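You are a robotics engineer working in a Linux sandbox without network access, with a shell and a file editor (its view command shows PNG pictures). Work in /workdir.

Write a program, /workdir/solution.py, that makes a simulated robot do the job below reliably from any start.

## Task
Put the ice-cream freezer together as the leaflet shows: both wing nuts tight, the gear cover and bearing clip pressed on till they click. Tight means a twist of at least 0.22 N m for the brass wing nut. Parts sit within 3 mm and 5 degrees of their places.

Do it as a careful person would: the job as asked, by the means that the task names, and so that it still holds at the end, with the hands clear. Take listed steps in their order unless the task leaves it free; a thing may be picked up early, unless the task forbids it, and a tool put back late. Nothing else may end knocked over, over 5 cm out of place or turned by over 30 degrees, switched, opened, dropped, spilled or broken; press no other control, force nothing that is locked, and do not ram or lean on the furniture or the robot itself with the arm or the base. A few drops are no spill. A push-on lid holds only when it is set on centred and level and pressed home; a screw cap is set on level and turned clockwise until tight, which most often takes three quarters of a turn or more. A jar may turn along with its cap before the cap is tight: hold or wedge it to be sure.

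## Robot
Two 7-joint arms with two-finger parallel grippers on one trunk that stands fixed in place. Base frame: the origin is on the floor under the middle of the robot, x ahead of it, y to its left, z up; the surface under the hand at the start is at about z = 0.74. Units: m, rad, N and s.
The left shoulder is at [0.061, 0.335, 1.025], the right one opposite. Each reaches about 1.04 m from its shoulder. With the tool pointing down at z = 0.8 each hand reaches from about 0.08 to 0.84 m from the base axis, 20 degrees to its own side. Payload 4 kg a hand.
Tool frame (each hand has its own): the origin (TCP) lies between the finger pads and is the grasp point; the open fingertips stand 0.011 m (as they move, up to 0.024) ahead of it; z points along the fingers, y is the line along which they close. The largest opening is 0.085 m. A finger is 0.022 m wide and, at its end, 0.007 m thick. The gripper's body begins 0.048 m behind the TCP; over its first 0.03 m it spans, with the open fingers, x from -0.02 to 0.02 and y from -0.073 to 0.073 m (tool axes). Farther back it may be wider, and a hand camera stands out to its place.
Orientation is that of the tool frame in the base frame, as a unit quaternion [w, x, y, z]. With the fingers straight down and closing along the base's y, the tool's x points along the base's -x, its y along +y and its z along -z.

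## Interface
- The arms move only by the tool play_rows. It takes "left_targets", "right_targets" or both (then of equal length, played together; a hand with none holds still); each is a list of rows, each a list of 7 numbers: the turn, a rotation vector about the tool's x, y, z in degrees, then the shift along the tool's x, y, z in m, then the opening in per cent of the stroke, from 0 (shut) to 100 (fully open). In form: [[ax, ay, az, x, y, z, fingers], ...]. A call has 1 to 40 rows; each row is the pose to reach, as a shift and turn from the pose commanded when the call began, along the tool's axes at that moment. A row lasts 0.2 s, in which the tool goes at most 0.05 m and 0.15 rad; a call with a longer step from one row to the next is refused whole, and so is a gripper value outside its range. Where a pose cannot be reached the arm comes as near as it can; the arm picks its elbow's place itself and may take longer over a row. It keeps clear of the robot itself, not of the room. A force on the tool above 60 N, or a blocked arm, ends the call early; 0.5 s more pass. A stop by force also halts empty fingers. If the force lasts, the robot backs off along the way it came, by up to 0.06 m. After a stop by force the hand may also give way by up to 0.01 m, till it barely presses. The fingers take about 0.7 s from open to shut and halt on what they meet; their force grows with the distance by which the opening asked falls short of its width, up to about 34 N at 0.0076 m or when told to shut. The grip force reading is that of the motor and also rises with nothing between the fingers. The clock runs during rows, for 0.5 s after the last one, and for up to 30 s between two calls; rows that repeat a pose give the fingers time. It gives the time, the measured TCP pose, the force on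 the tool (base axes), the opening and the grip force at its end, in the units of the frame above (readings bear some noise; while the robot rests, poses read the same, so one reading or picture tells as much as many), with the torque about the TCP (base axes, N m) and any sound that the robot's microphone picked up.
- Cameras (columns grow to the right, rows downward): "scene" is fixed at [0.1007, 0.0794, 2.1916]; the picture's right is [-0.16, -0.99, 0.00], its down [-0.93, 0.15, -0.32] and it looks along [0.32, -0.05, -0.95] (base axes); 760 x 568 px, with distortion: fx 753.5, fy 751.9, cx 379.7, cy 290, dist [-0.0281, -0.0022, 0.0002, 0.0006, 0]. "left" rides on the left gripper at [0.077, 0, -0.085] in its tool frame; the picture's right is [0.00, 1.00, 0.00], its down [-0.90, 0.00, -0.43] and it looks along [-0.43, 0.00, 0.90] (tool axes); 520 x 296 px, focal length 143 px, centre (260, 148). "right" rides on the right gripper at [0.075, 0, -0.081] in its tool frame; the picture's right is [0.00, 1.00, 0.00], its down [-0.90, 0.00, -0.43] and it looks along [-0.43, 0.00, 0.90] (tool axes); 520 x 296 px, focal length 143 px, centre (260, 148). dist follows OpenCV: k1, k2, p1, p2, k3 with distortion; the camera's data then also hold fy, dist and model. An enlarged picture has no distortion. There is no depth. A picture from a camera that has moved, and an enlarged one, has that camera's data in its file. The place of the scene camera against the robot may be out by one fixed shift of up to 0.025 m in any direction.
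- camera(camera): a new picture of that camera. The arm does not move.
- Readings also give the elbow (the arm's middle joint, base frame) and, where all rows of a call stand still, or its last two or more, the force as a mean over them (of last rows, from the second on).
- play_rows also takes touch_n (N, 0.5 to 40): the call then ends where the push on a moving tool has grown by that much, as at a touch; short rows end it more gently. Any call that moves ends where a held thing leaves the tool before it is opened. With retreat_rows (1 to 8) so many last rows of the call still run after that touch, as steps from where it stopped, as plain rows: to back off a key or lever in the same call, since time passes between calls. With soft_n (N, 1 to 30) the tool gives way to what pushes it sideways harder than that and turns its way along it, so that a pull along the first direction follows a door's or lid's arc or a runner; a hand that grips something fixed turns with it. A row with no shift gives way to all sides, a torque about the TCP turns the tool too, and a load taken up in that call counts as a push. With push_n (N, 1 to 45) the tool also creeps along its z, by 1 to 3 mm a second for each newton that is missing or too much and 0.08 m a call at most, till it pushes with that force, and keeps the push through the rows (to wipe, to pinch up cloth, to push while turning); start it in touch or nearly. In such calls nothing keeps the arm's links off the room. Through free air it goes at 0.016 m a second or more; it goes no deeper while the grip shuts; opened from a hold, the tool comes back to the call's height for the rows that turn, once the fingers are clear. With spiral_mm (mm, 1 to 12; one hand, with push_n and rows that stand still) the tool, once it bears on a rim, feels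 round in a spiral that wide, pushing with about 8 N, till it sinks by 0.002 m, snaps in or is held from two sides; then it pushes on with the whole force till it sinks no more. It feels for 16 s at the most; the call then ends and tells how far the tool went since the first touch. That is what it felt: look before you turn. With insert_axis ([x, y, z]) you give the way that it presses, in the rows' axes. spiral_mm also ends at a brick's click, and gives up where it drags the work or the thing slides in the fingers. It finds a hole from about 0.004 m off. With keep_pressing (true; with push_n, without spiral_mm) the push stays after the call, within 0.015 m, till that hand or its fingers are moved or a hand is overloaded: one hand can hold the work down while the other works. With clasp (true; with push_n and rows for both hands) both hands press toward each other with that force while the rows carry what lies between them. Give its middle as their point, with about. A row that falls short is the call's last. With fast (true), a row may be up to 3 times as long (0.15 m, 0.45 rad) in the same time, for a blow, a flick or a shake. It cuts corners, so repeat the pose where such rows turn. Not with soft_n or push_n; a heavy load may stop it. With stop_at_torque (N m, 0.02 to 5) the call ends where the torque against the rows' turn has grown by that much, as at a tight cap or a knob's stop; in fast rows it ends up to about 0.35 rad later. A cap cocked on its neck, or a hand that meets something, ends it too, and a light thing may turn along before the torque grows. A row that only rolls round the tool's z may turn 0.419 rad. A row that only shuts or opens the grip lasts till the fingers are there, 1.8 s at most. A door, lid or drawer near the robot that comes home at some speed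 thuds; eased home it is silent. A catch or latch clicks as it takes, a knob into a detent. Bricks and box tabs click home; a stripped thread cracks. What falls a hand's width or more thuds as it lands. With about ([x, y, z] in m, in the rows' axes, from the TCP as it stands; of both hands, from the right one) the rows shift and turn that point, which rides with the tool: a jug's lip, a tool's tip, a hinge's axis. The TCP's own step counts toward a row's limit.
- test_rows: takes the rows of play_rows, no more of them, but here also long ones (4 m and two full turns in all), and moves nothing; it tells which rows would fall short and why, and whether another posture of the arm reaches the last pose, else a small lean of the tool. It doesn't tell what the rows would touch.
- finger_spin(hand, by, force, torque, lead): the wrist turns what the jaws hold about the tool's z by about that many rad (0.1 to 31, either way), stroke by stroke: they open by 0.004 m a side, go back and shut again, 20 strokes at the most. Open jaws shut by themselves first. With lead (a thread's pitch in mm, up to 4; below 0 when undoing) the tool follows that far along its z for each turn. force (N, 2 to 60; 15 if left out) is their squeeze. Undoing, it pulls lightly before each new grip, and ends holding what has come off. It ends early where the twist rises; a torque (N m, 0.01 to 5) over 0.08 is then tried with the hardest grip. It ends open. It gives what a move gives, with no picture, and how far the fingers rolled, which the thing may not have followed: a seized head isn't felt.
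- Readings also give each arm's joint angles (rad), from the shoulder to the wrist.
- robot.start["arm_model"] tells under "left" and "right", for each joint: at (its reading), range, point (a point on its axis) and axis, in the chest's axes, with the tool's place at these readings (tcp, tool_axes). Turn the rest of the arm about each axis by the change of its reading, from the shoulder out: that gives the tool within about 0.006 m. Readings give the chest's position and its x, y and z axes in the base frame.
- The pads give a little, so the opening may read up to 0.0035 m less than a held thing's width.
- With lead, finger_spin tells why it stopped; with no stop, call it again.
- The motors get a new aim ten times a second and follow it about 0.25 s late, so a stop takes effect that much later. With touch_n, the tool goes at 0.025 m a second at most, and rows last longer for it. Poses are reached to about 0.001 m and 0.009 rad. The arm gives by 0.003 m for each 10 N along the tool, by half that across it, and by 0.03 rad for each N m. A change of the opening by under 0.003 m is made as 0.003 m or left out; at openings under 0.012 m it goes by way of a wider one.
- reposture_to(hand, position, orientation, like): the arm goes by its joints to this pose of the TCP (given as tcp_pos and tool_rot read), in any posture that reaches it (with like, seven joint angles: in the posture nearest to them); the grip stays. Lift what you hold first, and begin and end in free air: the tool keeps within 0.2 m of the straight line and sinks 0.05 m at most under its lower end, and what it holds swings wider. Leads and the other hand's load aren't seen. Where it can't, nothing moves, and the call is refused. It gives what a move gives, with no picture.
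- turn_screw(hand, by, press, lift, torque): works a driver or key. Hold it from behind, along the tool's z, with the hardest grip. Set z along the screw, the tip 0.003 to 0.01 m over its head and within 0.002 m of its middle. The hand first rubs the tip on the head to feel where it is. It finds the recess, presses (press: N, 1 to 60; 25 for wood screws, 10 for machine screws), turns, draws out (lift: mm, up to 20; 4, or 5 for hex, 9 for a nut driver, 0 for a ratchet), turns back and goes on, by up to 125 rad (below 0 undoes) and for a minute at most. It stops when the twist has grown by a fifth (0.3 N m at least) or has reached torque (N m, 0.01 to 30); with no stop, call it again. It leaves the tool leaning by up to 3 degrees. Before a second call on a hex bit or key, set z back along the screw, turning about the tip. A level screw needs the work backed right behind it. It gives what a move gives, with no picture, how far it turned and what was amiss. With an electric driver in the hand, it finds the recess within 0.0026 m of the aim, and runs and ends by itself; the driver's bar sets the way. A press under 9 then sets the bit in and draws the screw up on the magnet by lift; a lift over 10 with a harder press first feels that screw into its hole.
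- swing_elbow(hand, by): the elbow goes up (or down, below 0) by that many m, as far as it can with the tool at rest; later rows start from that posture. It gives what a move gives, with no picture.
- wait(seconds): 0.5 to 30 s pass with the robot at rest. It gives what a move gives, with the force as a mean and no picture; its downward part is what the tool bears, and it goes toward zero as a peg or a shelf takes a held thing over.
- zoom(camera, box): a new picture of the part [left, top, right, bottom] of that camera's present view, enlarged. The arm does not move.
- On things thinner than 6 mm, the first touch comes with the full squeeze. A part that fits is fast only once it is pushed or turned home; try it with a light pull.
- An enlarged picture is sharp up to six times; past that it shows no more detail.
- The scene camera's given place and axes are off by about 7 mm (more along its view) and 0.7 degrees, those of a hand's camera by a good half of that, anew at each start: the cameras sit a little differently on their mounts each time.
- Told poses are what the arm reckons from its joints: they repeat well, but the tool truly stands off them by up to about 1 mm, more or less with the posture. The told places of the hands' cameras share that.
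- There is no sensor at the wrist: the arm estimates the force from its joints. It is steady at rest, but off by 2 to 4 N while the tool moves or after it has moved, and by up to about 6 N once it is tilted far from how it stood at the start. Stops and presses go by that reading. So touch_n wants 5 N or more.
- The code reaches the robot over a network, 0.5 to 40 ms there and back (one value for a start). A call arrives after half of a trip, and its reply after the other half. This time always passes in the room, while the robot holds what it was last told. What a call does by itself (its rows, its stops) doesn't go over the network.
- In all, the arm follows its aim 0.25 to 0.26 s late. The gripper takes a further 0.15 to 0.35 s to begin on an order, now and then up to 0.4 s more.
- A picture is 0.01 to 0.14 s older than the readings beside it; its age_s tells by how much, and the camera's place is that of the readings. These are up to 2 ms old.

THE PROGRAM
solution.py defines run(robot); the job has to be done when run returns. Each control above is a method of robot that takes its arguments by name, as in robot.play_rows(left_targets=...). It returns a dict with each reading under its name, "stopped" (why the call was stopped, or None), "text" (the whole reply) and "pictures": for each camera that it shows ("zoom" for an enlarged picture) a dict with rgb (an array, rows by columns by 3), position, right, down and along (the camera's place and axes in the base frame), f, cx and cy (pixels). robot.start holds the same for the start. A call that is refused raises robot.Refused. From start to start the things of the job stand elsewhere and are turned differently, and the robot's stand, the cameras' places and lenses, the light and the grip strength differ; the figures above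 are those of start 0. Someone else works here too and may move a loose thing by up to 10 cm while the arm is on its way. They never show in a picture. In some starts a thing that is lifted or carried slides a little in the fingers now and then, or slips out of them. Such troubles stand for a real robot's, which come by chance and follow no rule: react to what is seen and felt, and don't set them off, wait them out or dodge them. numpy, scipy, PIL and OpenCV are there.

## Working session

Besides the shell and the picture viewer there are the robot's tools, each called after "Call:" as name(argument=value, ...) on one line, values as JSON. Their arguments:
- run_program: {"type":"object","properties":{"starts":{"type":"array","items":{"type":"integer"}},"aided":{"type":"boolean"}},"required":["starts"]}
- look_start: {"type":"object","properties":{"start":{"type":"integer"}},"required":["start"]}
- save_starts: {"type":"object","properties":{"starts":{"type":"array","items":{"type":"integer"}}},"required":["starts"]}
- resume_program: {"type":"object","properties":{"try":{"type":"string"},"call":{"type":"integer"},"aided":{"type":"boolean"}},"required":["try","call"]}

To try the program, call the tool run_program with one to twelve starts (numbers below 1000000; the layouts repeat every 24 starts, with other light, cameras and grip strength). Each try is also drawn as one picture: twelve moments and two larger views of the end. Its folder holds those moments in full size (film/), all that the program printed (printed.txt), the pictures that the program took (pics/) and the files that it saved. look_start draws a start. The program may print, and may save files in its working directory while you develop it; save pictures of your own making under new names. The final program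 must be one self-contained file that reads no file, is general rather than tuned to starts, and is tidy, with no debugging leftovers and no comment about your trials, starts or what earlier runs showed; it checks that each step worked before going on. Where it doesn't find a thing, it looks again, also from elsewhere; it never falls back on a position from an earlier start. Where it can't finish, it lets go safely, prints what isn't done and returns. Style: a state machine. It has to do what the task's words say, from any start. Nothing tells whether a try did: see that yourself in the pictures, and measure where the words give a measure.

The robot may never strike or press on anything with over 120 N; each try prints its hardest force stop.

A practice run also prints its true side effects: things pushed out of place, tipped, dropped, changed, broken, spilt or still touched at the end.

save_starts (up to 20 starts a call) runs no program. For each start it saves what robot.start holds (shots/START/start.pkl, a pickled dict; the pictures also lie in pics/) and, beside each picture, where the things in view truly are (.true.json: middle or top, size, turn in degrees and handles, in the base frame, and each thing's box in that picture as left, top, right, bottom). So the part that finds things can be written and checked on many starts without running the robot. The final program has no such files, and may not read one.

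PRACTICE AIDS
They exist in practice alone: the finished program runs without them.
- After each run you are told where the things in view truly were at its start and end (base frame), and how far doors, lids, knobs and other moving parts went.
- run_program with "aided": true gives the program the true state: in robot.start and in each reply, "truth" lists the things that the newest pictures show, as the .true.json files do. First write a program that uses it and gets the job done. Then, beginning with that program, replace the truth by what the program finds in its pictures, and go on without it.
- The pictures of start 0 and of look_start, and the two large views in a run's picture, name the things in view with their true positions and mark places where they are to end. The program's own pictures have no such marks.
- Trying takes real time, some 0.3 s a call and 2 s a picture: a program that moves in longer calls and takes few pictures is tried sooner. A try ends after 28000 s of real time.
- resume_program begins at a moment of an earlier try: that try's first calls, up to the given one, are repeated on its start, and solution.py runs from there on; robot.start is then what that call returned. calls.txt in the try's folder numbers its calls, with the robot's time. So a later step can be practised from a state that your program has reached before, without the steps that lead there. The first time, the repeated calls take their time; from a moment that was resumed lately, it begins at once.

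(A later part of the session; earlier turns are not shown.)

```bash
cd /workdir; cat src/e_search.py src/f_plan.py
```

```text
# ------------------------------------------------------------------------------------------------------------ search

# The hues of each material, in shade and in glare: log(red / green) and log(blue / green), less those of the table.
HUES = [("table", (0, 0)), ("steel", (0.14, 0.2)), ("blue", (-0.3, 0.6)), ("wood", (0.42, -0.25)), ("wood", (0.24, -0.07)),
        ("brass", (0.2, -0.6)), ("red", (1.0, 0.1))]
MATERIALS = ["table", "steel", "blue", "wood", "brass", "red", "black"]
FOUND = 0.43                    # the share of its edges that a thing must show in the overview
CELL = 2.0
MAP_X, MAP_Y = np.arange(330, 980, CELL), np.arange(-680, 760, CELL)


def draw_hull(image, pixels, value):
    cv2.fillConvexPoly(image, cv2.convexHull(np.clip(np.round(pixels), -9999, 9999).astype(np.int32)), value)


def materials_in(view):
    """For each pixel, which of the materials it may show."""
    tones = np.log(cv2.GaussianBlur(view.rgb.astype(np.float32), (0, 0), 0.8) + 8)
    tones = np.dstack([tones[..., 0] - tones[..., 1], tones[..., 2] - tones[..., 1], tones[..., 1]])
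    green = (tones[..., 0] < -0.01) & (tones[..., 1] < -0.08) & (tones[..., 1] > -0.45)
    tones -= np.median(tones[green], axis=0) if green.any() else 0
    nearest = np.argmin([norm(tones[..., :2] - np.float32(hue), axis=2) for _, hue in HUES], axis=0)
    shown = {name: np.array([name == other for other, _ in HUES])[nearest] for name in MATERIALS}
    shown["black"] = shown["steel"] & (tones[..., 2] < -0.45)
    return np.dstack([shown[name] for name in MATERIALS]).astype(np.float32)


def template(things, level):
    """How things look from above, with a margin of table: offsets in cells, heights, materials and weights."""
    half = 110
    heights, materials = np.zeros((2, 2 * half + 1, 2 * half + 1), np.float32)
    clouds = [(apply(inv(level) @ thing.pose @ solid.at, solid.skin()), solid.colour)
              for thing in things for solid in thing.shape.solids]
    for cloud, colour in sorted(clouds, key=lambda pair: pair[0][:, 2].max()):
        draw_hull(heights, cloud[:, 1::-1] / CELL + half, cloud[:, 2].max())
        draw_hull(materials, cloud[:, 1::-1] / CELL + half, MATERIALS.index(colour))
    distance, nearest = distance_transform_edt(heights == 0, return_indices=True)
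    cells = np.argwhere((distance == 0) | (distance > 1) & (distance < 4.5))
    materials = materials[tuple(cells.T)].astype(int)
    shares = np.sqrt(np.bincount(materials))
    shares[0] = shares[1:].sum()
    weights = (shares / shares.sum())[materials] / np.bincount(materials)[materials]
    return cells - half, 8 * np.round(heights[tuple(nearest)][tuple(cells.T)] / 8), materials, weights


class Search:
    """Finds parts on the table: the pictures are laid over each other at the heights of a part's top faces."""

    def __init__(self, views, known):
        self.views, self.known = views, []
        self.materials = [materials_in(view) for view in views]
        self.open = [np.ones(view.rgb.shape[:2], np.float32) for view in views]
        for view, mask in zip(views, self.open):
            for solid in hand_shape(round(view.width)).solids:
                draw_hull(mask, view.project(apply(view.tool @ solid.at, solid.corners)), 0)
        for thing in known:
            self.add(thing)

    def add(self, thing):
        self.known.append(thing)
        for view, mask in zip(self.views, self.open):
            for solid in thing.shape.solids:
                draw_hull(mask, view.project(apply(thing.pose @ solid.at, solid.skin())), 0)

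    def layer(self, height, material):
        """A map of how surely the material is seen at that height over the table."""
        total = np.zeros((len(MAP_X), len(MAP_Y), 2), np.float32)
        cell_to_room = np.array([[0, CELL, MAP_X[0]], [CELL, 0, MAP_Y[0]], [0, 0, TABLE + height], [0, 0, 1]])
        for view, materials, mask in zip(self.views, self.materials, self.open):
            lens = np.array([[view.focal, 0, view.centre[0]], [0, view.focal, view.centre[1]], [0, 0, 1]])
            x, y, z = view.camera[:3, 3]
            steep = np.outer(*(np.exp(-(offset / (z - TABLE - height) / 0.35) ** 2) for offset in (MAP_X - x, MAP_Y - y)))
            total += steep[..., None] * cv2.warpPerspective(
                np.dstack([materials[..., material] * mask, mask]), lens @ inv(view.camera)[:3] @ cell_to_room,
                total.shape[1::-1], flags=cv2.INTER_LINEAR | cv2.WARP_INVERSE_MAP)
        return total[..., 0] / (total[..., 1] + 0.002)

    def likely_places(self, thing, riders, count=5):
        """The best matches for a thing and what rides on it, as pairs of score and pose."""
        cells, heights, materials, weights = template([thing, *riders], thing.pose @ inv(thing.rest))
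        layers = {key: self.layer(*key) for key in set(zip(heights, materials))}
        symmetry = 1 if any(rider.kind is FRAME for rider in riders) else thing.symmetry
        yaws = np.arange(0, 360 / symmetry, np.clip(300 / thing.shape.size, 4, 15)) if symmetry else [0]
        half, scores = int(norm(cells, axis=1).max()) + 1, []
        for yaw in yaws:
            spots = np.round(cells @ pose(yaw=yaw)[:2, :2].T).astype(int) + half
            inner = outer = 0
            for (height, material), layer in layers.items():
                chosen = (heights == height) & (materials == material)
                kernel = np.zeros((2 * half + 1, 2 * half + 1), np.float32)
                np.add.at(kernel, tuple(spots[chosen].T), 2 * weights[chosen])
                match = cv2.filter2D(layer, -1, kernel, borderType=cv2.BORDER_CONSTANT)
                inner, outer = (inner + match, outer) if material else (inner, outer + match)
            scores.append(inner * outer)
        best, turn, places = np.max(scores, axis=0), np.argmax(scores, axis=0), []
        for _ in range(count):
            i, j = np.unravel_index(best.argmax(), best.shape)
            places.append((best[i, j], pose(MAP_X[i], MAP_Y[j], TABLE, yaw=yaws[turn[i, j]]) @ thing.rest))
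            cv2.circle(best, (int(j), int(i)), max(10, half // 2), 0, -1)
        return places

    def best_views(self, thing):
        shown = {view: view.shows(thing.points[::20], [other for other in self.known if other is not thing]).mean()
                 for view in self.views}
        seeing = [view for view in self.views if shown[view] > 0.6 * max(shown.values())]
        return sorted(seeing, key=lambda view: norm(view.camera[:2, 3] - thing.middle[:2]))[:3]

    def refit(self, thing, riders=()):
        return best_fit(thing, [thing.pose], self.best_views(thing), [*self.known, *riders], FLAT, COARSE[1:-1])

    def locate(self, thing, riders=()):
        """Moves the thing to its best match on the table and gives its share; zero if no match is good enough."""
        places, (best, share, found) = self.likely_places(thing, riders), (0.3, 0.0, thing.pose)
        for offsets in ((0,), (-7, 7)):
            for (score, where), x, y in product(places, offsets, offsets):
                thing.pose = shifted(where, x, y)
                if 0.8 * np.sqrt(score) > best and (seen := self.refit(thing, riders)) > max(FOUND, best / np.sqrt(score)):
                    best, share, found = seen * np.sqrt(score), seen, thing.pose
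            if share:
                break
        thing.pose = found
        return share


# ---------------------------------------------------------------------------------------------------------- planning

@dataclass(eq=False)
class Plan:
    arm: Arm
    grip: Grip
    hold: np.ndarray            # the tool's pose in the part's frame
    place: np.ndarray = None    # where the part goes
    cost: float = 0.0


def ways_to_hold(part):
    """Every grip with every heading and lean: the grips, the tool's poses in the part's frame, and their costs."""
    choices, frame = (part.fall.grips, inv(part.rest)) if part.fall else (part.kind.grips, np.eye(4))
    ways = []
    for grip, lean in product(choices, range(-45, 46, 5)):
        if abs(lean) <= grip.lean:
            aside = -np.clip(lean / 5, -grip.toe, grip.toe)
            leaned = pose(aside, z=11 * np.sin(np.radians(abs(lean))), pitch=lean) @ DOWN @ pose(z=-11 - advance(grip.width))
            cost = grip.cost + abs(lean) / (10 if lean < 0 else 5)
            ways += [(grip, frame @ pose(*grip.tips, yaw=heading) @ leaned, cost) for heading in grip.headings]
    grips, holds, costs = zip(*ways)
    return grips, np.array(holds), np.array(costs)


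class Room:
    """The things as a cloud of points, to tell how much room a hand has among them."""

    def __init__(self, things, exact, slack):
        clouds = [thing.points for thing in things]
        self.points = np.concatenate(clouds)
        self.slack = np.concatenate([np.full(len(cloud), 0.0 if thing in exact else slack)
                                     for thing, cloud in zip(things, clouds)])
        self.loose = self.slack > 0

    def cost(self, tool, grip):
        """For the hand coming straight down to this pose: infinite if it touches, small if it has room to spare."""
        hand = hand_shape(grip.width + grip.play, grip.width, True)
        if apply(tool, hand.points)[:, 2].min() < TABLE + 1:
            return np.inf
        near = norm(self.points[:, :2] - tool[:2, 3], axis=1) < 130 + 250 * norm(tool[:2, 2])
        points, slack, loose, least = self.points[near], self.slack[near], self.loose[near], 12.0
        for rise in (0, 10, 22, 36, 55, 80):
            local = apply(inv(shifted(tool, z=rise)), points)
            close = (np.abs(local[:, 0] - 22) < 100) & (np.abs(local[:, 1]) < 96) & (local[:, 2] < 48)
            gaps = hand.gap(local[close]) - slack[close]
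            if gaps.min(initial=1) < 0.5:
                return np.inf
            least = gaps[loose[close]].min(initial=least)
        return (12 - least) / 6


def raised(poses, height):
    return pose(z=height) @ poses


def slid(where, change):
    return shifted(where, *change[:2]) @ pose(yaw=change[2])


def would_suit(thing, where, suits):
    """What the test `suits` says with the thing standing there."""
    home, thing.pose = thing.pose, where
    verdict, thing.pose = suits(), home
    return verdict


def over_stud(tub_pose, x):
    """The upright tool over the nut on the stud at x."""
    return pose(*apply(tub_pose, (x, 0, NUT_ON + 60))) @ DOWN


@dataclass
class Planner:
    arms: list
    things: list
    slack: float                # how far the hand keeps from things whose places are not known exactly
    tried: list = ()            # the tool's poses at grasps that have come to nothing

    def can_take(self, part, among):
        """Whether a hand can get at the part with these things about it."""
        grips, holds, _ = ways_to_hold(part)
        picks, room = part.pose @ holds, Room({*among, part}, [part], self.slack)
        strain = np.min([arm.strain(picks) + arm.strain(raised(picks, 25)) for arm in self.arms], axis=0)
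        return any(room.cost(picks[way], grips[way]) < np.inf for way in np.flatnonzero(strain < np.inf))

    def move(self, part, places, entry):
        """The best way for one hand to take the part and bring it to one of the places, or None."""
        grips, holds, costs = ways_to_hold(part)
        picks, puts = part.pose @ holds, np.array(places)[None] @ holds[:, None]
        for tool in self.tried:
            costs = costs + 3 * (np.abs(picks - tool) < (0.4, 0.4, 0.4, 15)).all((1, 2))
        too_flat = np.where(puts[..., 2, 2] < -0.68, 0, np.inf)
        totals = np.array([(costs + arm.strain(picks) / 2 + arm.strain(raised(picks, 25)) / 2)[:, None] + too_flat
                           + arm.strain(puts) / 2 + arm.strain(raised(puts, entry + 6)) for arm in self.arms])
        fixed = [thing for thing in self.things if thing.done or thing is part.anchor]
        pick_room = Room(self.things, fixed + [part] if part.anchor else [part], self.slack)
        put_room = Room([thing for thing in self.things if thing is not part], fixed, self.slack)
        pick_cost = lru_cache(None)(lambda way: pick_room.cost(picks[way], grips[way]))
        best, weighed = None, 0
        for index in np.argsort(totals, axis=None):
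            arm, way, place = np.unravel_index(index, totals.shape)
            cost = totals[arm, way, place]
            if cost >= (best.cost if best else np.inf) or weighed > 300:
                break
            cost += pick_cost(way)
            if cost < (best.cost if best else np.inf):
                cost, weighed = cost + put_room.cost(puts[way, place], grips[way]), weighed + 1
                if cost < (best.cost if best else np.inf):
                    best = Plan(self.arms[arm], grips[way], holds[way], places[place], cost)
        return best

    def relocation(self, part, ground, suits=lambda: True, turns=(0,)):
        """A way to put the part down near the robot, tipped by one of the turns, at a free spot that `suits` accepts."""
        if not self.can_take(part, self.things):
            return None
        cloud = np.concatenate([thing.points for thing in self.things if thing is not part])[::3]
        level = part.pose @ inv(part.rest)
        radius = norm(part.points[:, :2] - level[:2, 3], axis=1).max()
        rests = [part.shape.resting(pose(pitch=turn) @ (part.fall or part.kind).rest) for turn in turns]
        border, spots = ConvexHull(ground).equations, []
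        for x, y in product(range(430, 760, 30), range(-480, 481, 30)):
            distance = norm(cloud[:, :2] - (x, y), axis=1)
            free = min(distance.min() - radius, distance[cloud[:, 2] > TABLE + 60].min() - 70)
            if free > 15 and -(border @ (x, y, 1)).max() > min(radius + 15, 60):
                spots.append((abs(y) + x - 3 * min(free, 50), x, y))
        for _, x, y in sorted(spots)[:25]:
            plan = self.move(part, [pose(x, y, TABLE, yaw=a) @ rest for a in ALL_ROUND for rest in rests], 20)
            if plan and would_suit(part, plan.place, suits):
                return plan
        return None

    def stretch(self, tool):
        return min(arm.stretch(tool) for arm in self.arms)

    def studs_in_reach(self, tub_pose, spare):
        return all(self.stretch(over_stud(tub_pose, x)) < REACH - spare for x in (STUD, -STUD))

    def leaves_room(self, tub):
        """Whether the tub lets the hands get at every part that lies beside it."""
        return all(self.can_take(part, [tub]) for part in self.things
                   if part.kind.grips and not (part.done or part.anchor) and norm((part.pose - tub.pose)[:2, 3]) < 200)

    def shift(self, tub, suits=lambda: True):
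        """The smallest slide and turn of the tub that `suits` accepts and that keeps both studs within reach, or None."""
        others = [thing for thing in self.things if not thing.done]
        room = Room(self.things, [thing for thing in self.things if thing.done and thing.kind is not NUT], 4)
        loose = Room(others, [], self.slack)
        cloud = loose.points[norm(loose.points[:, :2] - tub.pose[:2, 3], axis=1) < 260]
        grips, holds, costs = ways_to_hold(tub)
        costs, shifts = 3 * costs + [room.cost(tub.pose @ hold, grip) for grip, hold in zip(grips, holds)], []
        for change in product(range(45, -121, -15), range(-60, 61, 15), range(-90, 91, 15)):
            goal = slid(tub.pose, change)
            if self.studs_in_reach(goal, 12):
                clip = self.stretch(over_stud(goal @ pose(yaw=90), BEARING))
                shifts.append((np.hypot(*change[:2]) / 25 + abs(change[2]) / 30 + max(clip - 700, 0) / 25, change))
        for _, change in sorted(shifts)[:250]:
            path = np.array([slid(tub.pose, np.multiply(change, share)) for share in np.linspace(0, 1, 9)])
            gaps = [tub.shape.gap(apply(inv(where), cloud)).min(initial=99) for where in path]
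            if min(gaps) < min(10, gaps[0]) or not would_suit(tub, path[-1], lambda: suits() and self.leaves_room(tub)):
                continue
            totals = np.array([costs + arm.strain(raised(path[None] @ holds[:, None], 30)).max(1) for arm in self.arms])
            for index in np.argsort(totals, axis=None)[:20]:
                arm, way = np.unravel_index(index, totals.shape)
                if totals[arm, way] + max(loose.cost(where @ holds[way], grips[way]) for where in path[2::2]) < np.inf:
                    return Plan(self.arms[arm], grips[way], holds[way], path[-1])
        return None
```

```bash
cd /workdir; sed -n 1,340p src/g_job.py
```

```text
# ----------------------------------------------------------------------------------------------------------- the job

TOUCH = 7.0                             # N: the push that counts as a touch
HEAVY = 8.0                             # N: more than any part weighs
SEEN = 0.42                             # the share of its edges that a thing must show in a close picture
IN_HAND = (1, 0.3, 2, 0.5, 3, 0.5)      # how a part can slide between the fingers, in the tool frame
SURE = 0.5                              # the same before a part is put on it, and once it is in place
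TIGHT = 0.33                            # N m: what a nut must be measured to bear
MOST_TROUBLES, MOST_GRASPS = 8, 16      # in one step
LOOKOUTS = ((510, 450), (770, 450), (770, 270), (770, 90), (630, 30), (510, 90), (510, 270))
PARTS = (STAND, FRAME, LID, CAN, DASHER, CRANK, COVER, SCRAPER, GEAR, SPACER, CLIP, NUT)    # in the order of the search


class Job:
    """The state machine. Each state is a method that does one thing, checks it, and returns the next state."""

    def __init__(self, robot):
        self.robot = robot
        self.arms = [Arm(robot, "left"), Arm(robot, "right")]
        self.things, self.tried = [], []
        self.todo = [(step, places) for step in STEPS for places in step.places]
        self.ground = []            # places where things have stood, and which are therefore on the table
        self.finger_views = {}
        self.calibrated = False
        self.arm, self.part, self.plan = self.arms[0], None, None
        self.place = None           # where the part goes, in its base's frame; None if it is only moved aside
        self.origin = None          # where it can be put back, and on what
        self.troubles = self.surveys = self.attempts = 0

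    def run(self):
        state = self.wake
        while state:
            try:
                state = state()
            except (Trouble, ValueError, self.robot.Refused) as trouble:
                print(f"Trouble: {trouble}")
                self.troubles += 1
                state = self.recover if self.troubles <= MOST_TROUBLES else self.give_up

    # what the states share

    def find(self, kind):
        for thing in self.things:
            if thing.kind is kind:
                return thing
        raise Trouble(f"the {kind.name} was not found")

    def loose(self, kind):
        return [thing for thing in self.things if thing.kind is kind and not thing.done]

    def other(self, arm):
        return self.arms[1 - self.arms.index(arm)]

    @property
    def step(self):
        return self.todo[0][0]

    @property
    def base(self):
        return self.find(self.step.base)

    def safe_height(self, arm, tool):
        """The height at which the tool, turned like this, and its load pass over everything."""
        top = max([TABLE + 175] + [thing.points[:, 2].max() for thing in self.things if thing is not arm.load])
        hang = 25.0 if arm.load is None else -(apply(arm.load.local, arm.load.shape.points) @ tool[2, :3]).min()
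        return top + 20 + max(hang, 25.0)

    def travel(self, arm, goal, opening=None):
        """Goes to the goal with the other arm out of the way, unless that one is offering a part."""
        if self.other(arm).load is None:
            self.park(self.other(arm))
        self.arm = arm
        self.go(arm, goal, opening)

    def go(self, arm, goal, opening=None):
        """Goes up, across and down."""
        if norm((arm.pose - goal)[:3, 3]) < 2 and norm(turn_of(inv(arm.pose) @ goal)) < 1 and opening is None:
            return
        height = max(self.safe_height(arm, arm.pose), self.safe_height(arm, goal))
        corners = [shifted(end, z=height - end[2, 3]) for end in (arm.pose, goal) if end[2, 3] < height - 1]
        arm.move(*corners, goal, opening=opening)

    def park(self, arm):
        if norm(arm.pose - arm.parking) > 10:
            self.go(arm, arm.parking)

    def ease(self, arm):
        """Lifts the hand clear and parks it with the arm in an easy posture."""
        rise = self.safe_height(arm, arm.pose) + 50 - arm.pose[2, 3]
        if rise > 0:
            arm.play(arm.line(arm.pose, shifted(arm.pose, z=rise), 20))
        arm.unwind(arm.parking)

    def look_down_on(self, point, size, turned_like, higher=0.0):
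        """Looks at the point and its surroundings from above, past the hand and its load."""
        arm = self.arm
        around = [apply(pose(*point, yaw=a), (radius, 0, 0)) for a in range(0, 360, 45) for radius in (size / 3, size / 7)]
        self.travel(arm, arm.viewpoint(np.array([point, *around]), turned_like, self.safe_height(arm, turned_like) + higher))
        return arm.look(point, size)

    def see_tub(self, turned_like):
        """Finds the tub anew, since work on it may push it about."""
        tub = self.find(TUB)
        known, views = tub.pose, [self.look_down_on(apply(tub.pose, (0, 0, 125)), 270, turned_like, 15)]
        for offsets, enough in (((0,), 0.6), ((0, -12, 12), 0.5)):
            if best_fit(tub, [shifted(known, x, y) for x, y in product(offsets, offsets)], views, self.things, ROUND) > enough:
                return self.see_turn(views, 21)
        tub.pose = known
        raise Trouble("the tub is not where it was")

    def see_turn(self, views, most):
        """Finds how the tub is turned, up to so far from what is known. Leaves it as it is if the studs do not show."""
        tub, built = self.find(TUB), [thing.kind for thing in self.things if thing.done]
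        known, tub.shape = tub.pose, BRIDGE if FRAME in built else POSTS if built.count(SPACER) == 2 else EARS
        share = best_fit(tub, turned(known, range(-most, most + 1, 7)), views, self.things, (1, 1, 0, 0, 0, 4), COARSE[1:])
        tub.shape, tub.pose = TUB.shape, pose(*known[:3, 3], yaw=yaw_of(tub.pose if share > 0.52 else known))

    def height(self, goal):
        return self.arm.pose[2, 3] - goal[2, 3]

    def lower(self, goal, height, step):
        """Lowers the tool to that height above the goal, unless it meets something. Gives the height left."""
        for _ in range(4):
            before = self.height(goal)
            self.arm.glide(shifted(goal, z=height), step, touch_n=TOUCH)
            if self.height(goal) < height + 1.2 or before - self.height(goal) < 1:
                break
        return self.height(goal)

    def sink(self, seat, entries):
        """Lowers the held part to its seat, easing it in wherever it catches. Tells whether it got there."""
        arm, held = self.arm, self.part.local
        arm.heard, carrying, near_enough = "", arm.force[2], min([8, *np.divide(entries, 2)])
        for entry in (*entries, 0):
            goal = seat @ held @ pose(self.step.asides.get(entry, 0)) @ inv(held)
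            for height, step in ((entry + 9, 5), (entry + 4, 2.5), (entry - 4, 1.5)):
                if self.height(goal) > height + 1 and self.lower(goal, height, step) > height + 1.5:
                    break
            past = max(entry - 2.6, 2)
            if self.height(seat) > max(entry + 3, near_enough) and not self.attempts:
                return False
            if self.height(seat) > past:
                arm.bear_down(12, self.height(seat) - past)
            if entry and (self.height(seat) > past or self.height(seat) > 3 and arm.force[2] > carrying + 6):
                arm.feel_round()
            if self.height(seat) > max(past + 1, near_enough):
                return False
        return True

    def follow_slide(self):
        """Looks at the held part, and takes account of it if it has clearly slid or swung between the fingers."""
        arm, part = self.arm, self.part
        held, pads = part.pose, arm.pose @ pose(z=advance(arm.grip.width) + 3)
        views = [arm.look(part.middle, 2.2 * part.shape.size)]
        freedom, swings = (IN_HAND[:4] + (0, 0), (0,)) if part.kind is CLIP else (IN_HAND, (0, -7, 7, -15, 15))
        unmoved = fit(part, views, self.things, np.multiply(freedom, 0.05), FINE[2:], pads)
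        guesses = [shifted(pads @ pose(pitch=swing) @ inv(pads) @ held, z=-drop)
                   for drop, swing in product((0, 3, 6, 10, 15), swings)]
        clearly = 0.03 if self.attempts else 0.09
        if best_fit(part, guesses, views, self.things, freedom, FINE[1:], pads) < max(unmoved + clearly, SEEN):
            part.pose = held

    def let_go(self, anchor):
        arm, part = self.arm, self.part
        part.ride_on(anchor)
        arm.release()
        arm.move(shifted(arm.pose, z=max(30.0, part.points[:, 2].max() + 40 - arm.pose[2, 3])), step=20)

    # finding things

    def wake(self):
        """Moves the hands aside and finds, from its own fingers, how each camera sits."""
        for arm in self.arms:
            with suppress(self.robot.Refused):
                arm.unwind(arm.parking)
            self.park(arm)
        for arm in self.arms:
            arm.set_fingers(45)
            view, results = arm.look(apply(arm.pose, (0, 0, -3)), 60), []
            for offset in product((-6, 0, 6), repeat=3):
                arm.mount = rigid(arm.told_mount, CAMERA + offset)
                results.append((fit_mount(arm, [view], (2.5, 1.5, 1, 0.6, 0.4, 0.25)), arm.mount))
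            share, arm.mount = max(results, key=lambda result: result[0])
            if share < 0.5:
                raise Trouble(f"the {arm.side} camera does not show the fingers")
            self.finger_views[arm] = [view]
        return self.survey

    def survey(self):
        """Looks over the whole table for every part that is not yet in place, and again from other spots if one lacks."""
        views = []
        for _ in range(2):
            dx, dy = ((0, 0), (50, -60), (-40, 60))[self.surveys % 3]
            self.surveys += 1
            for arm, (x, y) in product(self.arms, LOOKOUTS):
                spot = np.array([x + dx, arm.sign * (y + dy), TABLE])
                self.travel(arm, arm.over(spot, pose(pitch=-20 if x > 600 else 0) @ DOWN, 1100), STROKE)
                views.append(arm.look(spot, 340))
            search = Search(views, [])
            self.find_tub(search)
            self.find_parts(search)
            if len(self.things) > sum(kind.count for kind in PARTS):
                break
        self.ground += [point[:2] for thing in self.things for point in thing.points if point[2] < TABLE + 2]
        return self.choose if self.calibrated else self.calibrate

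    def find_tub(self, search):
        built = [thing for thing in self.things if thing.done]
        if not built:
            tub = Thing(TUB, pose(z=TABLE))
            if not search.locate(tub):
                raise Trouble("the tub was not found")
            tub.pose = pose(*tub.pose[:3, 3], yaw=wrap(yaw_of(tub.pose) + 45, 180) - 45)
            tub.done, built = True, [tub]
            self.things.append(tub)
        else:
            tub, yaw = built[0], yaw_of(built[0].pose)
            if search.refit(tub, built[1:]) < 0.55 and not search.locate(tub, built[1:]):
                raise Trouble("the tub was not found again")
            tub.pose = pose(*tub.pose[:3, 3], yaw=yaw + wrap(yaw_of(tub.pose) - yaw, 180))
            self.see_turn(search.best_views(tub), 42)
        for thing in built:
            search.add(thing)

    def find_parts(self, search):
        """Looks for each part on the table, on the stand, and on the freezer if it was last there."""
        for kind in PARTS:
            perched = [thing for thing in self.loose(kind) if isinstance(thing.anchor, Thing) and thing.anchor.done]
            if kind is SCRAPER:
                perched += [Thing(kind, stand.pose @ at, stand) for stand in search.known if stand.kind is STAND
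                            for at in ON_STAND]
            for _ in range(kind.count - sum(thing.kind is kind for thing in search.known)):
                shares = {thing: search.refit(thing) for thing in perched if thing not in search.known}
                if max(shares.values(), default=0) < 0.6:
                    for fall in kind.lies:
                        if fall is None or self.surveys > 1:
                            thing = Thing(kind, pose(z=TABLE) @ (fall or kind).rest, fall=fall)
                            shares[thing] = search.locate(thing)
                if max(shares.values(), default=0) > FOUND:
                    search.add(max(shares, key=shares.get))
        self.things = search.known

    def calibrate(self):
        """Refines the cameras' mounts by looking at the tub with the wrist turned three ways."""
        tub = self.find(TUB)
        for arm in self.arms[::-1]:
            views, first = [], arm.mount
            for turn in (-120, 0, 120):
                self.travel(arm, pose(*tub.pose[:2, 3], 1010, yaw=arm.bearing(tub.pose @ DOWN) + turn) @ DOWN)
                views.append(arm.look(apply(tub.pose, (0, 0, 120)), 250))
            best_fit(tub, turned(tub.pose, (0, -10, 10)), views, (), FLAT, COARSE[:4])
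            if fit_mount(arm, self.finger_views[arm], COARSE, tub, views) < 0.55:
                arm.mount = first
                raise Trouble("the tub is not where it was")
        self.calibrated = True
        return self.choose

    # deciding

    def choose(self):
        """Picks the next thing to move, and the way to hold it."""
        if not self.todo:
            return self.finish
        if len(self.tried) >= MOST_GRASPS:
            return self.give_up
        planner = Planner([arm for arm in self.arms if arm.load is None], self.things, 4 if self.troubles < 3 else 1.5,
                          self.tried)
        for arm in planner.arms:
            if arm.cramped:
                self.ease(arm)
        if not self.choose_tub(planner):
            if self.choose_nut():
                return self.run_down
            if not self.choose_early(planner):
                self.choose_part(planner)
        if self.plan is None and not self.choose_neighbour(planner):
            raise Trouble(f"there is no way to take the {self.part.kind.name}")
        self.tried.append(self.part.pose @ self.plan.hold)
        self.attempts = 0
        return self.approach

    def choose_part(self, planner):
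        step, base = self.step, self.base
        parts, entries = self.loose(step.kind), [entry for entry in self.todo if entry[0] is step]
        if not parts:
            raise Trouble(f"the {step.kind.name} was not found")
        if all(part.fall for part in parts):
            return self.choose_fallen(planner, parts[0])
        parts = [part for part in parts if part.anchor in self.arms] or [part for part in parts if not part.fall]

        def direct(part, places):
            return planner.move(part, [base.pose @ place for place in places], step.entries[0])

        plans = {(i, j): direct(part, entry[1]) for i, part in enumerate(parts) for j, entry in enumerate(entries)}
        costs = {pair: plan.cost if plan else 100 for pair, plan in plans.items()}
        i, j = min(plans, key=lambda pair: 1.01 * costs[pair] + costs.get((1 - pair[0], 1 - pair[1]), 0))
        self.todo.insert(0, self.todo.pop(j))
        self.part, self.plan = parts[i], plans[i, j]
        self.place = inv(base.pose) @ self.plan.place if self.plan else None
        if self.plan is None and step.kind is not SCRAPER:
            self.plan = planner.relocation(self.part, self.ground, lambda: direct(self.part, entries[j][1]))

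    def choose_fallen(self, planner, part):
        """Picks a fallen part, to hand it over or stand it up; or to move it first, if it lies too awkwardly for that."""
        self.part, self.place = part, None
        if part.fall.righting:
            self.plan = (planner.relocation(part, self.ground, turns=part.fall.righting)
                         or planner.relocation(part, self.ground))
        else:
            self.plan = planner.move(part, [part.pose], 20)

    def choose_nut(self):
        """Picks a nut that already sits on a stud but is not yet tight."""
        for nut, (index, (step, places)) in product(self.things, enumerate(self.todo[:2])):
            if nut.kind is step.kind is NUT and norm((self.find(TUB).pose @ places[0] - nut.pose)[:3, 3]) < 14:
                self.part, self.place = nut, places[0]
                self.todo.insert(0, self.todo.pop(index))
                nut.ride_on(self.base)
                nut.local[:2, 3] = self.place[:2, 3]
                return True
        return False

    def choose_tub(self, planner):
        """Picks the tub, to slide it a little, if it stands too far away or too close to a part."""
        tub = self.find(TUB)
        if self.step.kind not in (CAN, FRAME, NUT) or planner.studs_in_reach(tub.pose, 4) and planner.leaves_room(tub):
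            return False
        self.part, self.plan, self.place = tub, planner.shift(tub), None
        return self.plan is not None

    def choose_neighbour(self, planner):
        """Picks a thing that keeps the hands from the part, to move it aside."""
        part, tub = self.part, self.find(TUB)
        for thing in sorted(self.things, key=lambda thing: norm(thing.middle - part.middle)):
            if thing is not part and thing.kind.grips and not thing.anchor and planner.can_take(
                    part, [other for other in self.things if other is not thing and not (other.done and thing is tub)]):
                def free():
                    return roomy.can_take(part, self.things)
```

```bash
cd /workdir; sed -n 340,700p src/g_job.py
```

```text
                    return roomy.can_take(part, self.things)
                roomy = replace(planner, slack=planner.slack + 6)
                if plan := planner.shift(tub, free) if thing is tub else planner.relocation(thing, self.ground, free):
                    self.part, self.plan, self.place = thing, plan, None
                    return True
        return False

    def choose_early(self, planner):
        """Picks a later part that would be hard to get at under the frame and the crank, to move it aside now."""
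        if self.step.kind is not FRAME:
            return False
        frame = Thing(FRAME, self.base.pose @ self.todo[0][1][0])
        crank = Thing(CRANK, frame.pose @ STEPS[-3].places[0][0] @ STEPS[-3].rests[0])
        frame.done = crank.done = True
        staying = [thing for thing in self.things if thing.done or thing.kind in (STAND, COVER, CLIP)]
        later = Planner(self.arms, staying + [frame, crank], 12)
        for step in STEPS[-2:]:
            for part in self.loose(step.kind):
                def direct():
                    return later.move(part, [frame.pose @ place for place in step.places[0]], step.entries[0])
                if not direct() and (plan := planner.relocation(part, self.ground, direct)):
                    self.part, self.plan, self.place = part, plan, None
                    return True
        return False

    # taking a part

    def approach(self):
        """Brings the hand over the part, and looks until two pictures agree on where it lies."""
        arm, part, grip = self.plan.arm, self.part, self.plan.grip
        rise = max(30.0, part.points[:, 2].max() + 40 - (part.pose @ self.plan.hold)[2, 3])
        self.travel(arm, shifted(part.pose @ self.plan.hold, z=rise), grip.width + grip.play)
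        arm.grip = grip
        for look in range(4):
            before = part.pose
            turns = (0, -15, 15, -30, 30) if look == 0 and part.kind in (SCRAPER, GEAR, NUT, CLIP) else (0,)
            guesses = [before @ inv(part.rest) @ pose(yaw=a) @ part.rest for a in turns]
            views = [arm.look(part.middle, 2.4 * part.shape.size)]
            share = best_fit(part, guesses, views, self.things, FLAT if part.symmetry else ROUND)
            if look == 0 and self.surveys > 1 and part.anchor is None and self.lies_otherwise(views, share):
                return self.choose
            if share < SEEN:
                break
            if look and norm((part.pose - before)[:3, 3]) < 1:
                return self.grasp
            arm.move(shifted(part.pose @ self.plan.hold, z=rise - 6))
        raise Trouble(f"the {part.kind.name} is not where it was")

    def lies_otherwise(self, views, share):
        """Tries the other ways in which the part may have come to lie, and takes one that fits clearly better."""
        part, known, best = self.part, self.part.fall, max(share + 0.05, 0.6)
        middle, others = part.middle, [thing for thing in self.things if thing is not part]
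        for fall in set(part.kind.lies) - {known}:
            guess = Thing(part.kind, (fall or part.kind).rest, fall=fall)
            centred = shifted(guess.pose, *-guess.middle[:2])
            guesses = [pose(*middle[:2], TABLE, yaw=a) @ centred for a in range(0, 360, 20)]
            if (seen := best_fit(guess, guesses, views, others)) > best:
                best, part.pose, part.fall = seen, guess.pose, fall
        return part.fall is not known

    def grasp(self):
        arm, part, giver = self.arm, self.part, self.other(self.arm)
        pick = part.pose @ self.plan.hold
        if self.lower(pick, 8, 5) > 10 or self.lower(pick, 0, 3) > 2.5:
            raise Trouble(f"the fingers met something on their way down to the {part.kind.name}")
        arm.set_fingers(0)
        if abs(arm.width - arm.grip.width) > 3.2:
            raise Trouble(f"the fingers did not close on the {part.kind.name}")
        if part.kind is TUB:
            return self.slide_tub
        self.origin = part.pose, part.anchor
        part.ride_on(arm)
        arm.load = part
        if giver.load is part:
            giver.release()
            giver.play([giver.pose @ pose(z=-170)] * 2)
            giver.unwind(giver.parking)
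            stand = self.find(STAND)
            self.origin = min((stand.pose @ at for at in ON_STAND), key=lambda peg: arm.strain(peg @ self.plan.hold)), stand
        fit(part, [arm.look(part.middle, 2.2 * part.shape.size)], self.things,
            FLAT if part.symmetry and part.kind is not GEAR else ROUND)
        return self.lift

    def lift(self):
        arm, part = self.arm, self.part
        start = upright(part.pose) @ inv(part.local) if part.kind is SCRAPER and not part.fall else arm.pose
        resting = min(arm.force[2], 0)
        arm.move(shifted(start, z=2), shifted(start, z=7), step=10)
        if resting - arm.force[2] > HEAVY:
            arm.move(start)
            self.let_go(self.origin[1])
            raise Trouble(f"the {part.kind.name} is caught on something")
        arm.move(shifted(start, z=25), step=10)
        if part.fall and not part.fall.righting:
            return self.hand_over
        return self.set_down if self.place is None else self.aim

    def hand_over(self):
        """Turns a fallen part upright in the air, and offers it to the other hand."""
        arm, part = self.arm, self.part
        self.park(arm)
        self.follow_slide()
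        hold = inv(part.local)
        turn = -90 * arm.sign - np.degrees(np.arctan2(hold[1, 2], hold[0, 2]))
        arm.unwind(pose(470, -60 * arm.sign, 1080, yaw=turn) @ rigid(hold[:3, :3], 0))
        arm.cramped, part.fall = True, None
        return self.choose

    def slide_tub(self):
        """Eases the tub off the table by its wall, and slides it to where both studs are within reach."""
        arm, tub = self.arm, self.part
        hold = inv(tub.pose) @ arm.pose
        change = (*(self.plan.place - tub.pose)[:2, 3], wrap(yaw_of(self.plan.place) - yaw_of(tub.pose)))
        path = [slid(tub.pose, np.multiply(change, share)) @ hold for share in np.linspace(0, 1, 30)]
        arm.play([shifted(tool, z=5) for tool in path] + path[-1:] * 2)
        tub.pose = arm.pose @ inv(hold)
        tub.pose = pose(*tub.pose[:2, 3], TABLE, yaw=yaw_of(tub.pose))
        arm.release()
        self.see_tub(arm.pose)
        return self.choose

    # putting it down

    def aim(self):
        """Looks at the tub, and from straight above at what takes the part."""
        step, base = self.step, self.base
        seat = base.pose @ self.place @ inv(self.part.local)
        self.see_tub(seat)
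        views = [self.look_down_on(apply(base.pose, spot), step.window, seat)
                 for spot in step.spots or [(*self.place[:2, 3], 175)]]
        guesses = [base.pose @ pose(yaw=a) for a in ((0, -18, 18, -36, 36) if base.kind is DASHER else (0,))]
        freedom = (3, 3, 0, 0, 0, 4 if step.spots and base.kind is not CAN else 0)
        if best_fit(base, guesses, views, self.things, freedom, COARSE[2:]) < SURE:
            raise Trouble(f"the {base.kind.name} is not where it was")
        return self.insert

    def insert(self):
        arm, step, part = self.arm, self.step, self.part
        place = self.base.pose @ self.place
        self.travel(arm, shifted(place @ inv(part.local), z=step.entries[0] + 18))
        self.follow_slide()
        seat = place @ inv(part.local)
        arm.move(shifted(seat, z=step.entries[0] + 12))
        if self.sink(seat, step.entries):
            return self.release
        self.attempts += 1
        if self.attempts == 3:
            raise Trouble(f"the {part.kind.name} does not go in")
        arm.move(shifted(arm.pose, z=step.entries[0] + 12 - self.height(seat)), step=10)
        return self.aim

    def set_down(self):
        """Puts the part down at the planned spot on the table. A fallen one topples from there, and is looked for anew."""
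        part = self.part
        self.lay(self.plan.place, None)
        if part.fall:
            return self.survey
        if best_fit(part, [part.pose], [self.arm.look(part.middle, 2.4 * part.shape.size)], self.things) < SEEN:
            raise Trouble(f"the {part.kind.name} is not where it was put down")
        return self.choose

    def put_back(self):
        where, anchor = self.origin
        self.lay(upright(where) if anchor else where, anchor)
        return self.survey

    def lay(self, where, anchor):
        arm, part, entries = self.arm, self.part, self.step.entries if anchor else ()
        self.travel(arm, shifted(where @ inv(part.local), z=max(entries, default=20) + 25))
        self.attempts += 1
        self.follow_slide()
        self.sink(where @ inv(part.local), entries)
        part.pose = where
        self.let_go(anchor)

    def release(self):
        self.let_go(self.base)
        return self.run_down if self.step.kind is NUT else self.check

    def press(self):
        """Presses the part home with the lowest spot of the fingertips, until it clicks."""
        arm, part = self.arm, self.part
        top = apply(part.pose, (0, 0, part.shape.points[:, 2].max()))
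        tool = arm.within_reach(pose(*top, yaw=yaw_of(self.plan.place @ self.plan.hold)) @ DOWN @ pose(z=-11 - advance(0)))
        lowest = np.clip(-tool[2, :2] / 0.07, -1, 1) * (9.5, 6)
        tool = rigid(tool[:3, :3], top) @ pose(*-lowest, -11 - advance(0))
        self.travel(arm, shifted(tool, z=20), 0)
        self.lower(tool, 9, 5)
        self.lower(tool, -10, 1.5)
        arm.bear_down(42, 10)
        arm.play([shifted(arm.pose, z=rise) for rise in (0, 5, 15, 25, 25)])
        if "snap" not in arm.heard:
            raise Trouble(f"the {part.kind.name} does not click home")
        return self.tick_off

    # the wing nuts

    def see_nut(self, turn=0.0):
        """Fits the nut on its stud, after the fingers have turned it by so much. Gives how far it has lagged behind."""
        nut = self.part
        expected = nut.pose @ pose(z=-PITCH * turn / 360, yaw=-turn)
        nut.screwed += turn
        if best_fit(nut, turned(expected, range(0, 180, 20)), [self.arm.look(nut.middle, 60)], self.things,
                    (1.5, 1.5, 1.5, 0, 0, 15), COARSE[3:]) < 0.62:
            nut.pose = expected
            raise Trouble("the wing nut is not where its stud was")
        lag = wrap(yaw_of(nut.pose) - yaw_of(expected) - 70, 180) + 70 if turn else 0
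        nut.screwed -= lag
        return lag

    def behind_wings(self, angle, opening):
        """Sets the fingers round the nut, that far behind its wings. Gives how far the wrist can turn from there."""
        arm, nut = self.arm, self.part
        bearing = arm.bearing(nut.pose @ DOWN)
        turn = wrap(yaw_of(nut.pose) + 90 + angle - bearing - 40, 180) + 40
        tool = pose(*nut.pose[:3, 3], yaw=bearing + turn) @ pose(z=12.5) @ DOWN @ pose(z=-11 - advance(opening))
        arm.roll(arm.coordinates(arm.pose)[3] - bearing - turn, 23)
        if self.lower(tool, 0, 3) > 2.5:
            raise Trouble("the fingers met something on their way down to the wing nut")
        arm.set_fingers(opening)
        return turn + 110

    def run_down(self):
        """Sweeps the wings round with half-closed fingers, and counts the turn until the nut is about to bear."""
        nut = self.part
        above = over_stud(self.base.pose, self.place[0, 3])
        arm = self.arm = min(self.arms, key=lambda arm: max(arm.stretch(above), REACH + (arm is not self.arm)))
        if self.troubles:
            self.see_tub(above)
        self.travel(arm, pose(*nut.pose[:3, 3]) @ pose(z=58) @ DOWN, 56)
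        arm.grip, arm.cramped = NUT.grips[0], True
        self.see_nut()
        while nut.screwed < FREE_TURN - 12:
            turn = min(self.behind_wings(50, 38) - 21, 184, FREE_TURN - nut.screwed)
            nut.done = True             # from now on it is fast on the tub
            arm.roll(turn + 21, 23, PITCH * turn / 360)
            arm.set_fingers(56)
            if self.see_nut(turn) > 25:
                break
        return self.tighten

    def tighten(self):
        """Turns the nut on in small steps, and measures the twist by how it falls when the fingers let go."""
        arm, nut = self.arm, self.part
        for attempt in range(8):
            self.behind_wings(75, 28)
            torques, turn = [], -37
            for step in [10] * 3 + [2] * 30:
                arm.roll(step, step)
                torques, turn = torques + [arm.torque], turn + step
                slipped = norm((arm.pose - nut.pose)[:2, 3]) > 4
                if slipped or arm.torque - np.percentile(torques, 35) > TIGHT + 0.08 + 0.015 * attempt:
                    break
            arm.set_fingers(56)
            borne = torques[-1] - arm.torque
            self.see_nut(max(turn, 0))
            if borne > TIGHT and nut.local[2, 3] < NUT_HOME + 2:
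                nut.local = pose(*self.place[:2, 3], NUT_HOME, yaw=yaw_of(nut.local))
                self.let_go(self.base)
                return self.tick_off
            if turn > 50 and nut.screwed < FREE_TURN - 12:
                return self.run_down
        raise Trouble("the wing nut does not get tight")

    # checking

    def check(self):
        """Looks whether the part sits in its place, and not higher or aside. One that does not is taken up again."""
        arm, part, step = self.arm, self.part, self.step
        part.pose = self.base.pose @ self.place @ step.rests[0]
        size = 2.4 * part.shape.size
        self.travel(arm, shifted(arm.pose, z=max(0, self.safe_height(arm, arm.pose) - arm.pose[2, 3])), 60)
        turned_like = arm.pose
        views = [arm.look(part.middle, size), self.look_down_on(part.middle, size, turned_like, 10)]
        self.see_tub(turned_like)
        place, freedom = self.base.pose @ self.place, (2, 2, 0, 25 * (step.kind is CRANK), 0, 4 * bool(step.kind.symmetry))
        shares, aside = [], (0, 0)
        for z in (10, 4.5, 0):
            guesses = [shifted(place @ rest, *xy, z) for rest in step.rests for xy in {(0, 0), aside}]
            shares.append(best_fit(part, guesses, views, self.things, freedom, COARSE[2:], place))
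            aside = tuple((part.pose - place)[:2, 3])
        if shares[-1] < max(SURE, max(shares) - 0.05) or norm(aside) > 4.5:
            raise Trouble(f"the {part.kind.name} is not in its place")
        if step.kind is FRAME:
            part.pose = place
        if step.kind is CAN:
            part.pose = pose(*part.pose[:3, 3], yaw=yaw_of(self.base.pose))
        return self.press if step.clicks and "snap" not in arm.heard else self.tick_off

    def tick_off(self):
        self.part.done = True
        self.todo.pop(0)
        self.troubles, self.tried = 0, []
        return self.choose

    def finish(self):
        for arm in self.arms:
            self.park(arm)
        print("The freezer is put together.")

    # when something has gone wrong

    def recover(self):
        """Gets the hands clear, puts back what they still hold, and starts again from a fresh look."""
        for arm in (self.arm, self.other(self.arm)):
            if arm.load is not None and not arm.holds:
                self.part.ride_on(None)
                if self.place is not None:      # it may have dropped into its place, so that is looked at too
                    self.part.anchor, self.part.local = self.base, self.place
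            if arm.grip and not arm.holds:
                arm.release()
            if arm.cramped or arm is self.arm and not arm.holds:
                self.ease(arm)
        for arm in self.arms:
            if arm.holds:
                self.arm = arm
                return self.put_back
        return self.survey if len(self.finger_views) == len(self.arms) else self.wake

    def give_up(self):
        """Lets go safely and says what is left undone."""
        with suppress(Trouble, ValueError, self.robot.Refused):
            if self.recover() == self.put_back:
                self.put_back()
                self.park(self.arm)
        print("Not done: " + ", ".join(step.kind.name for step, _ in self.todo))


def run(robot):
    Job(robot).run()
```

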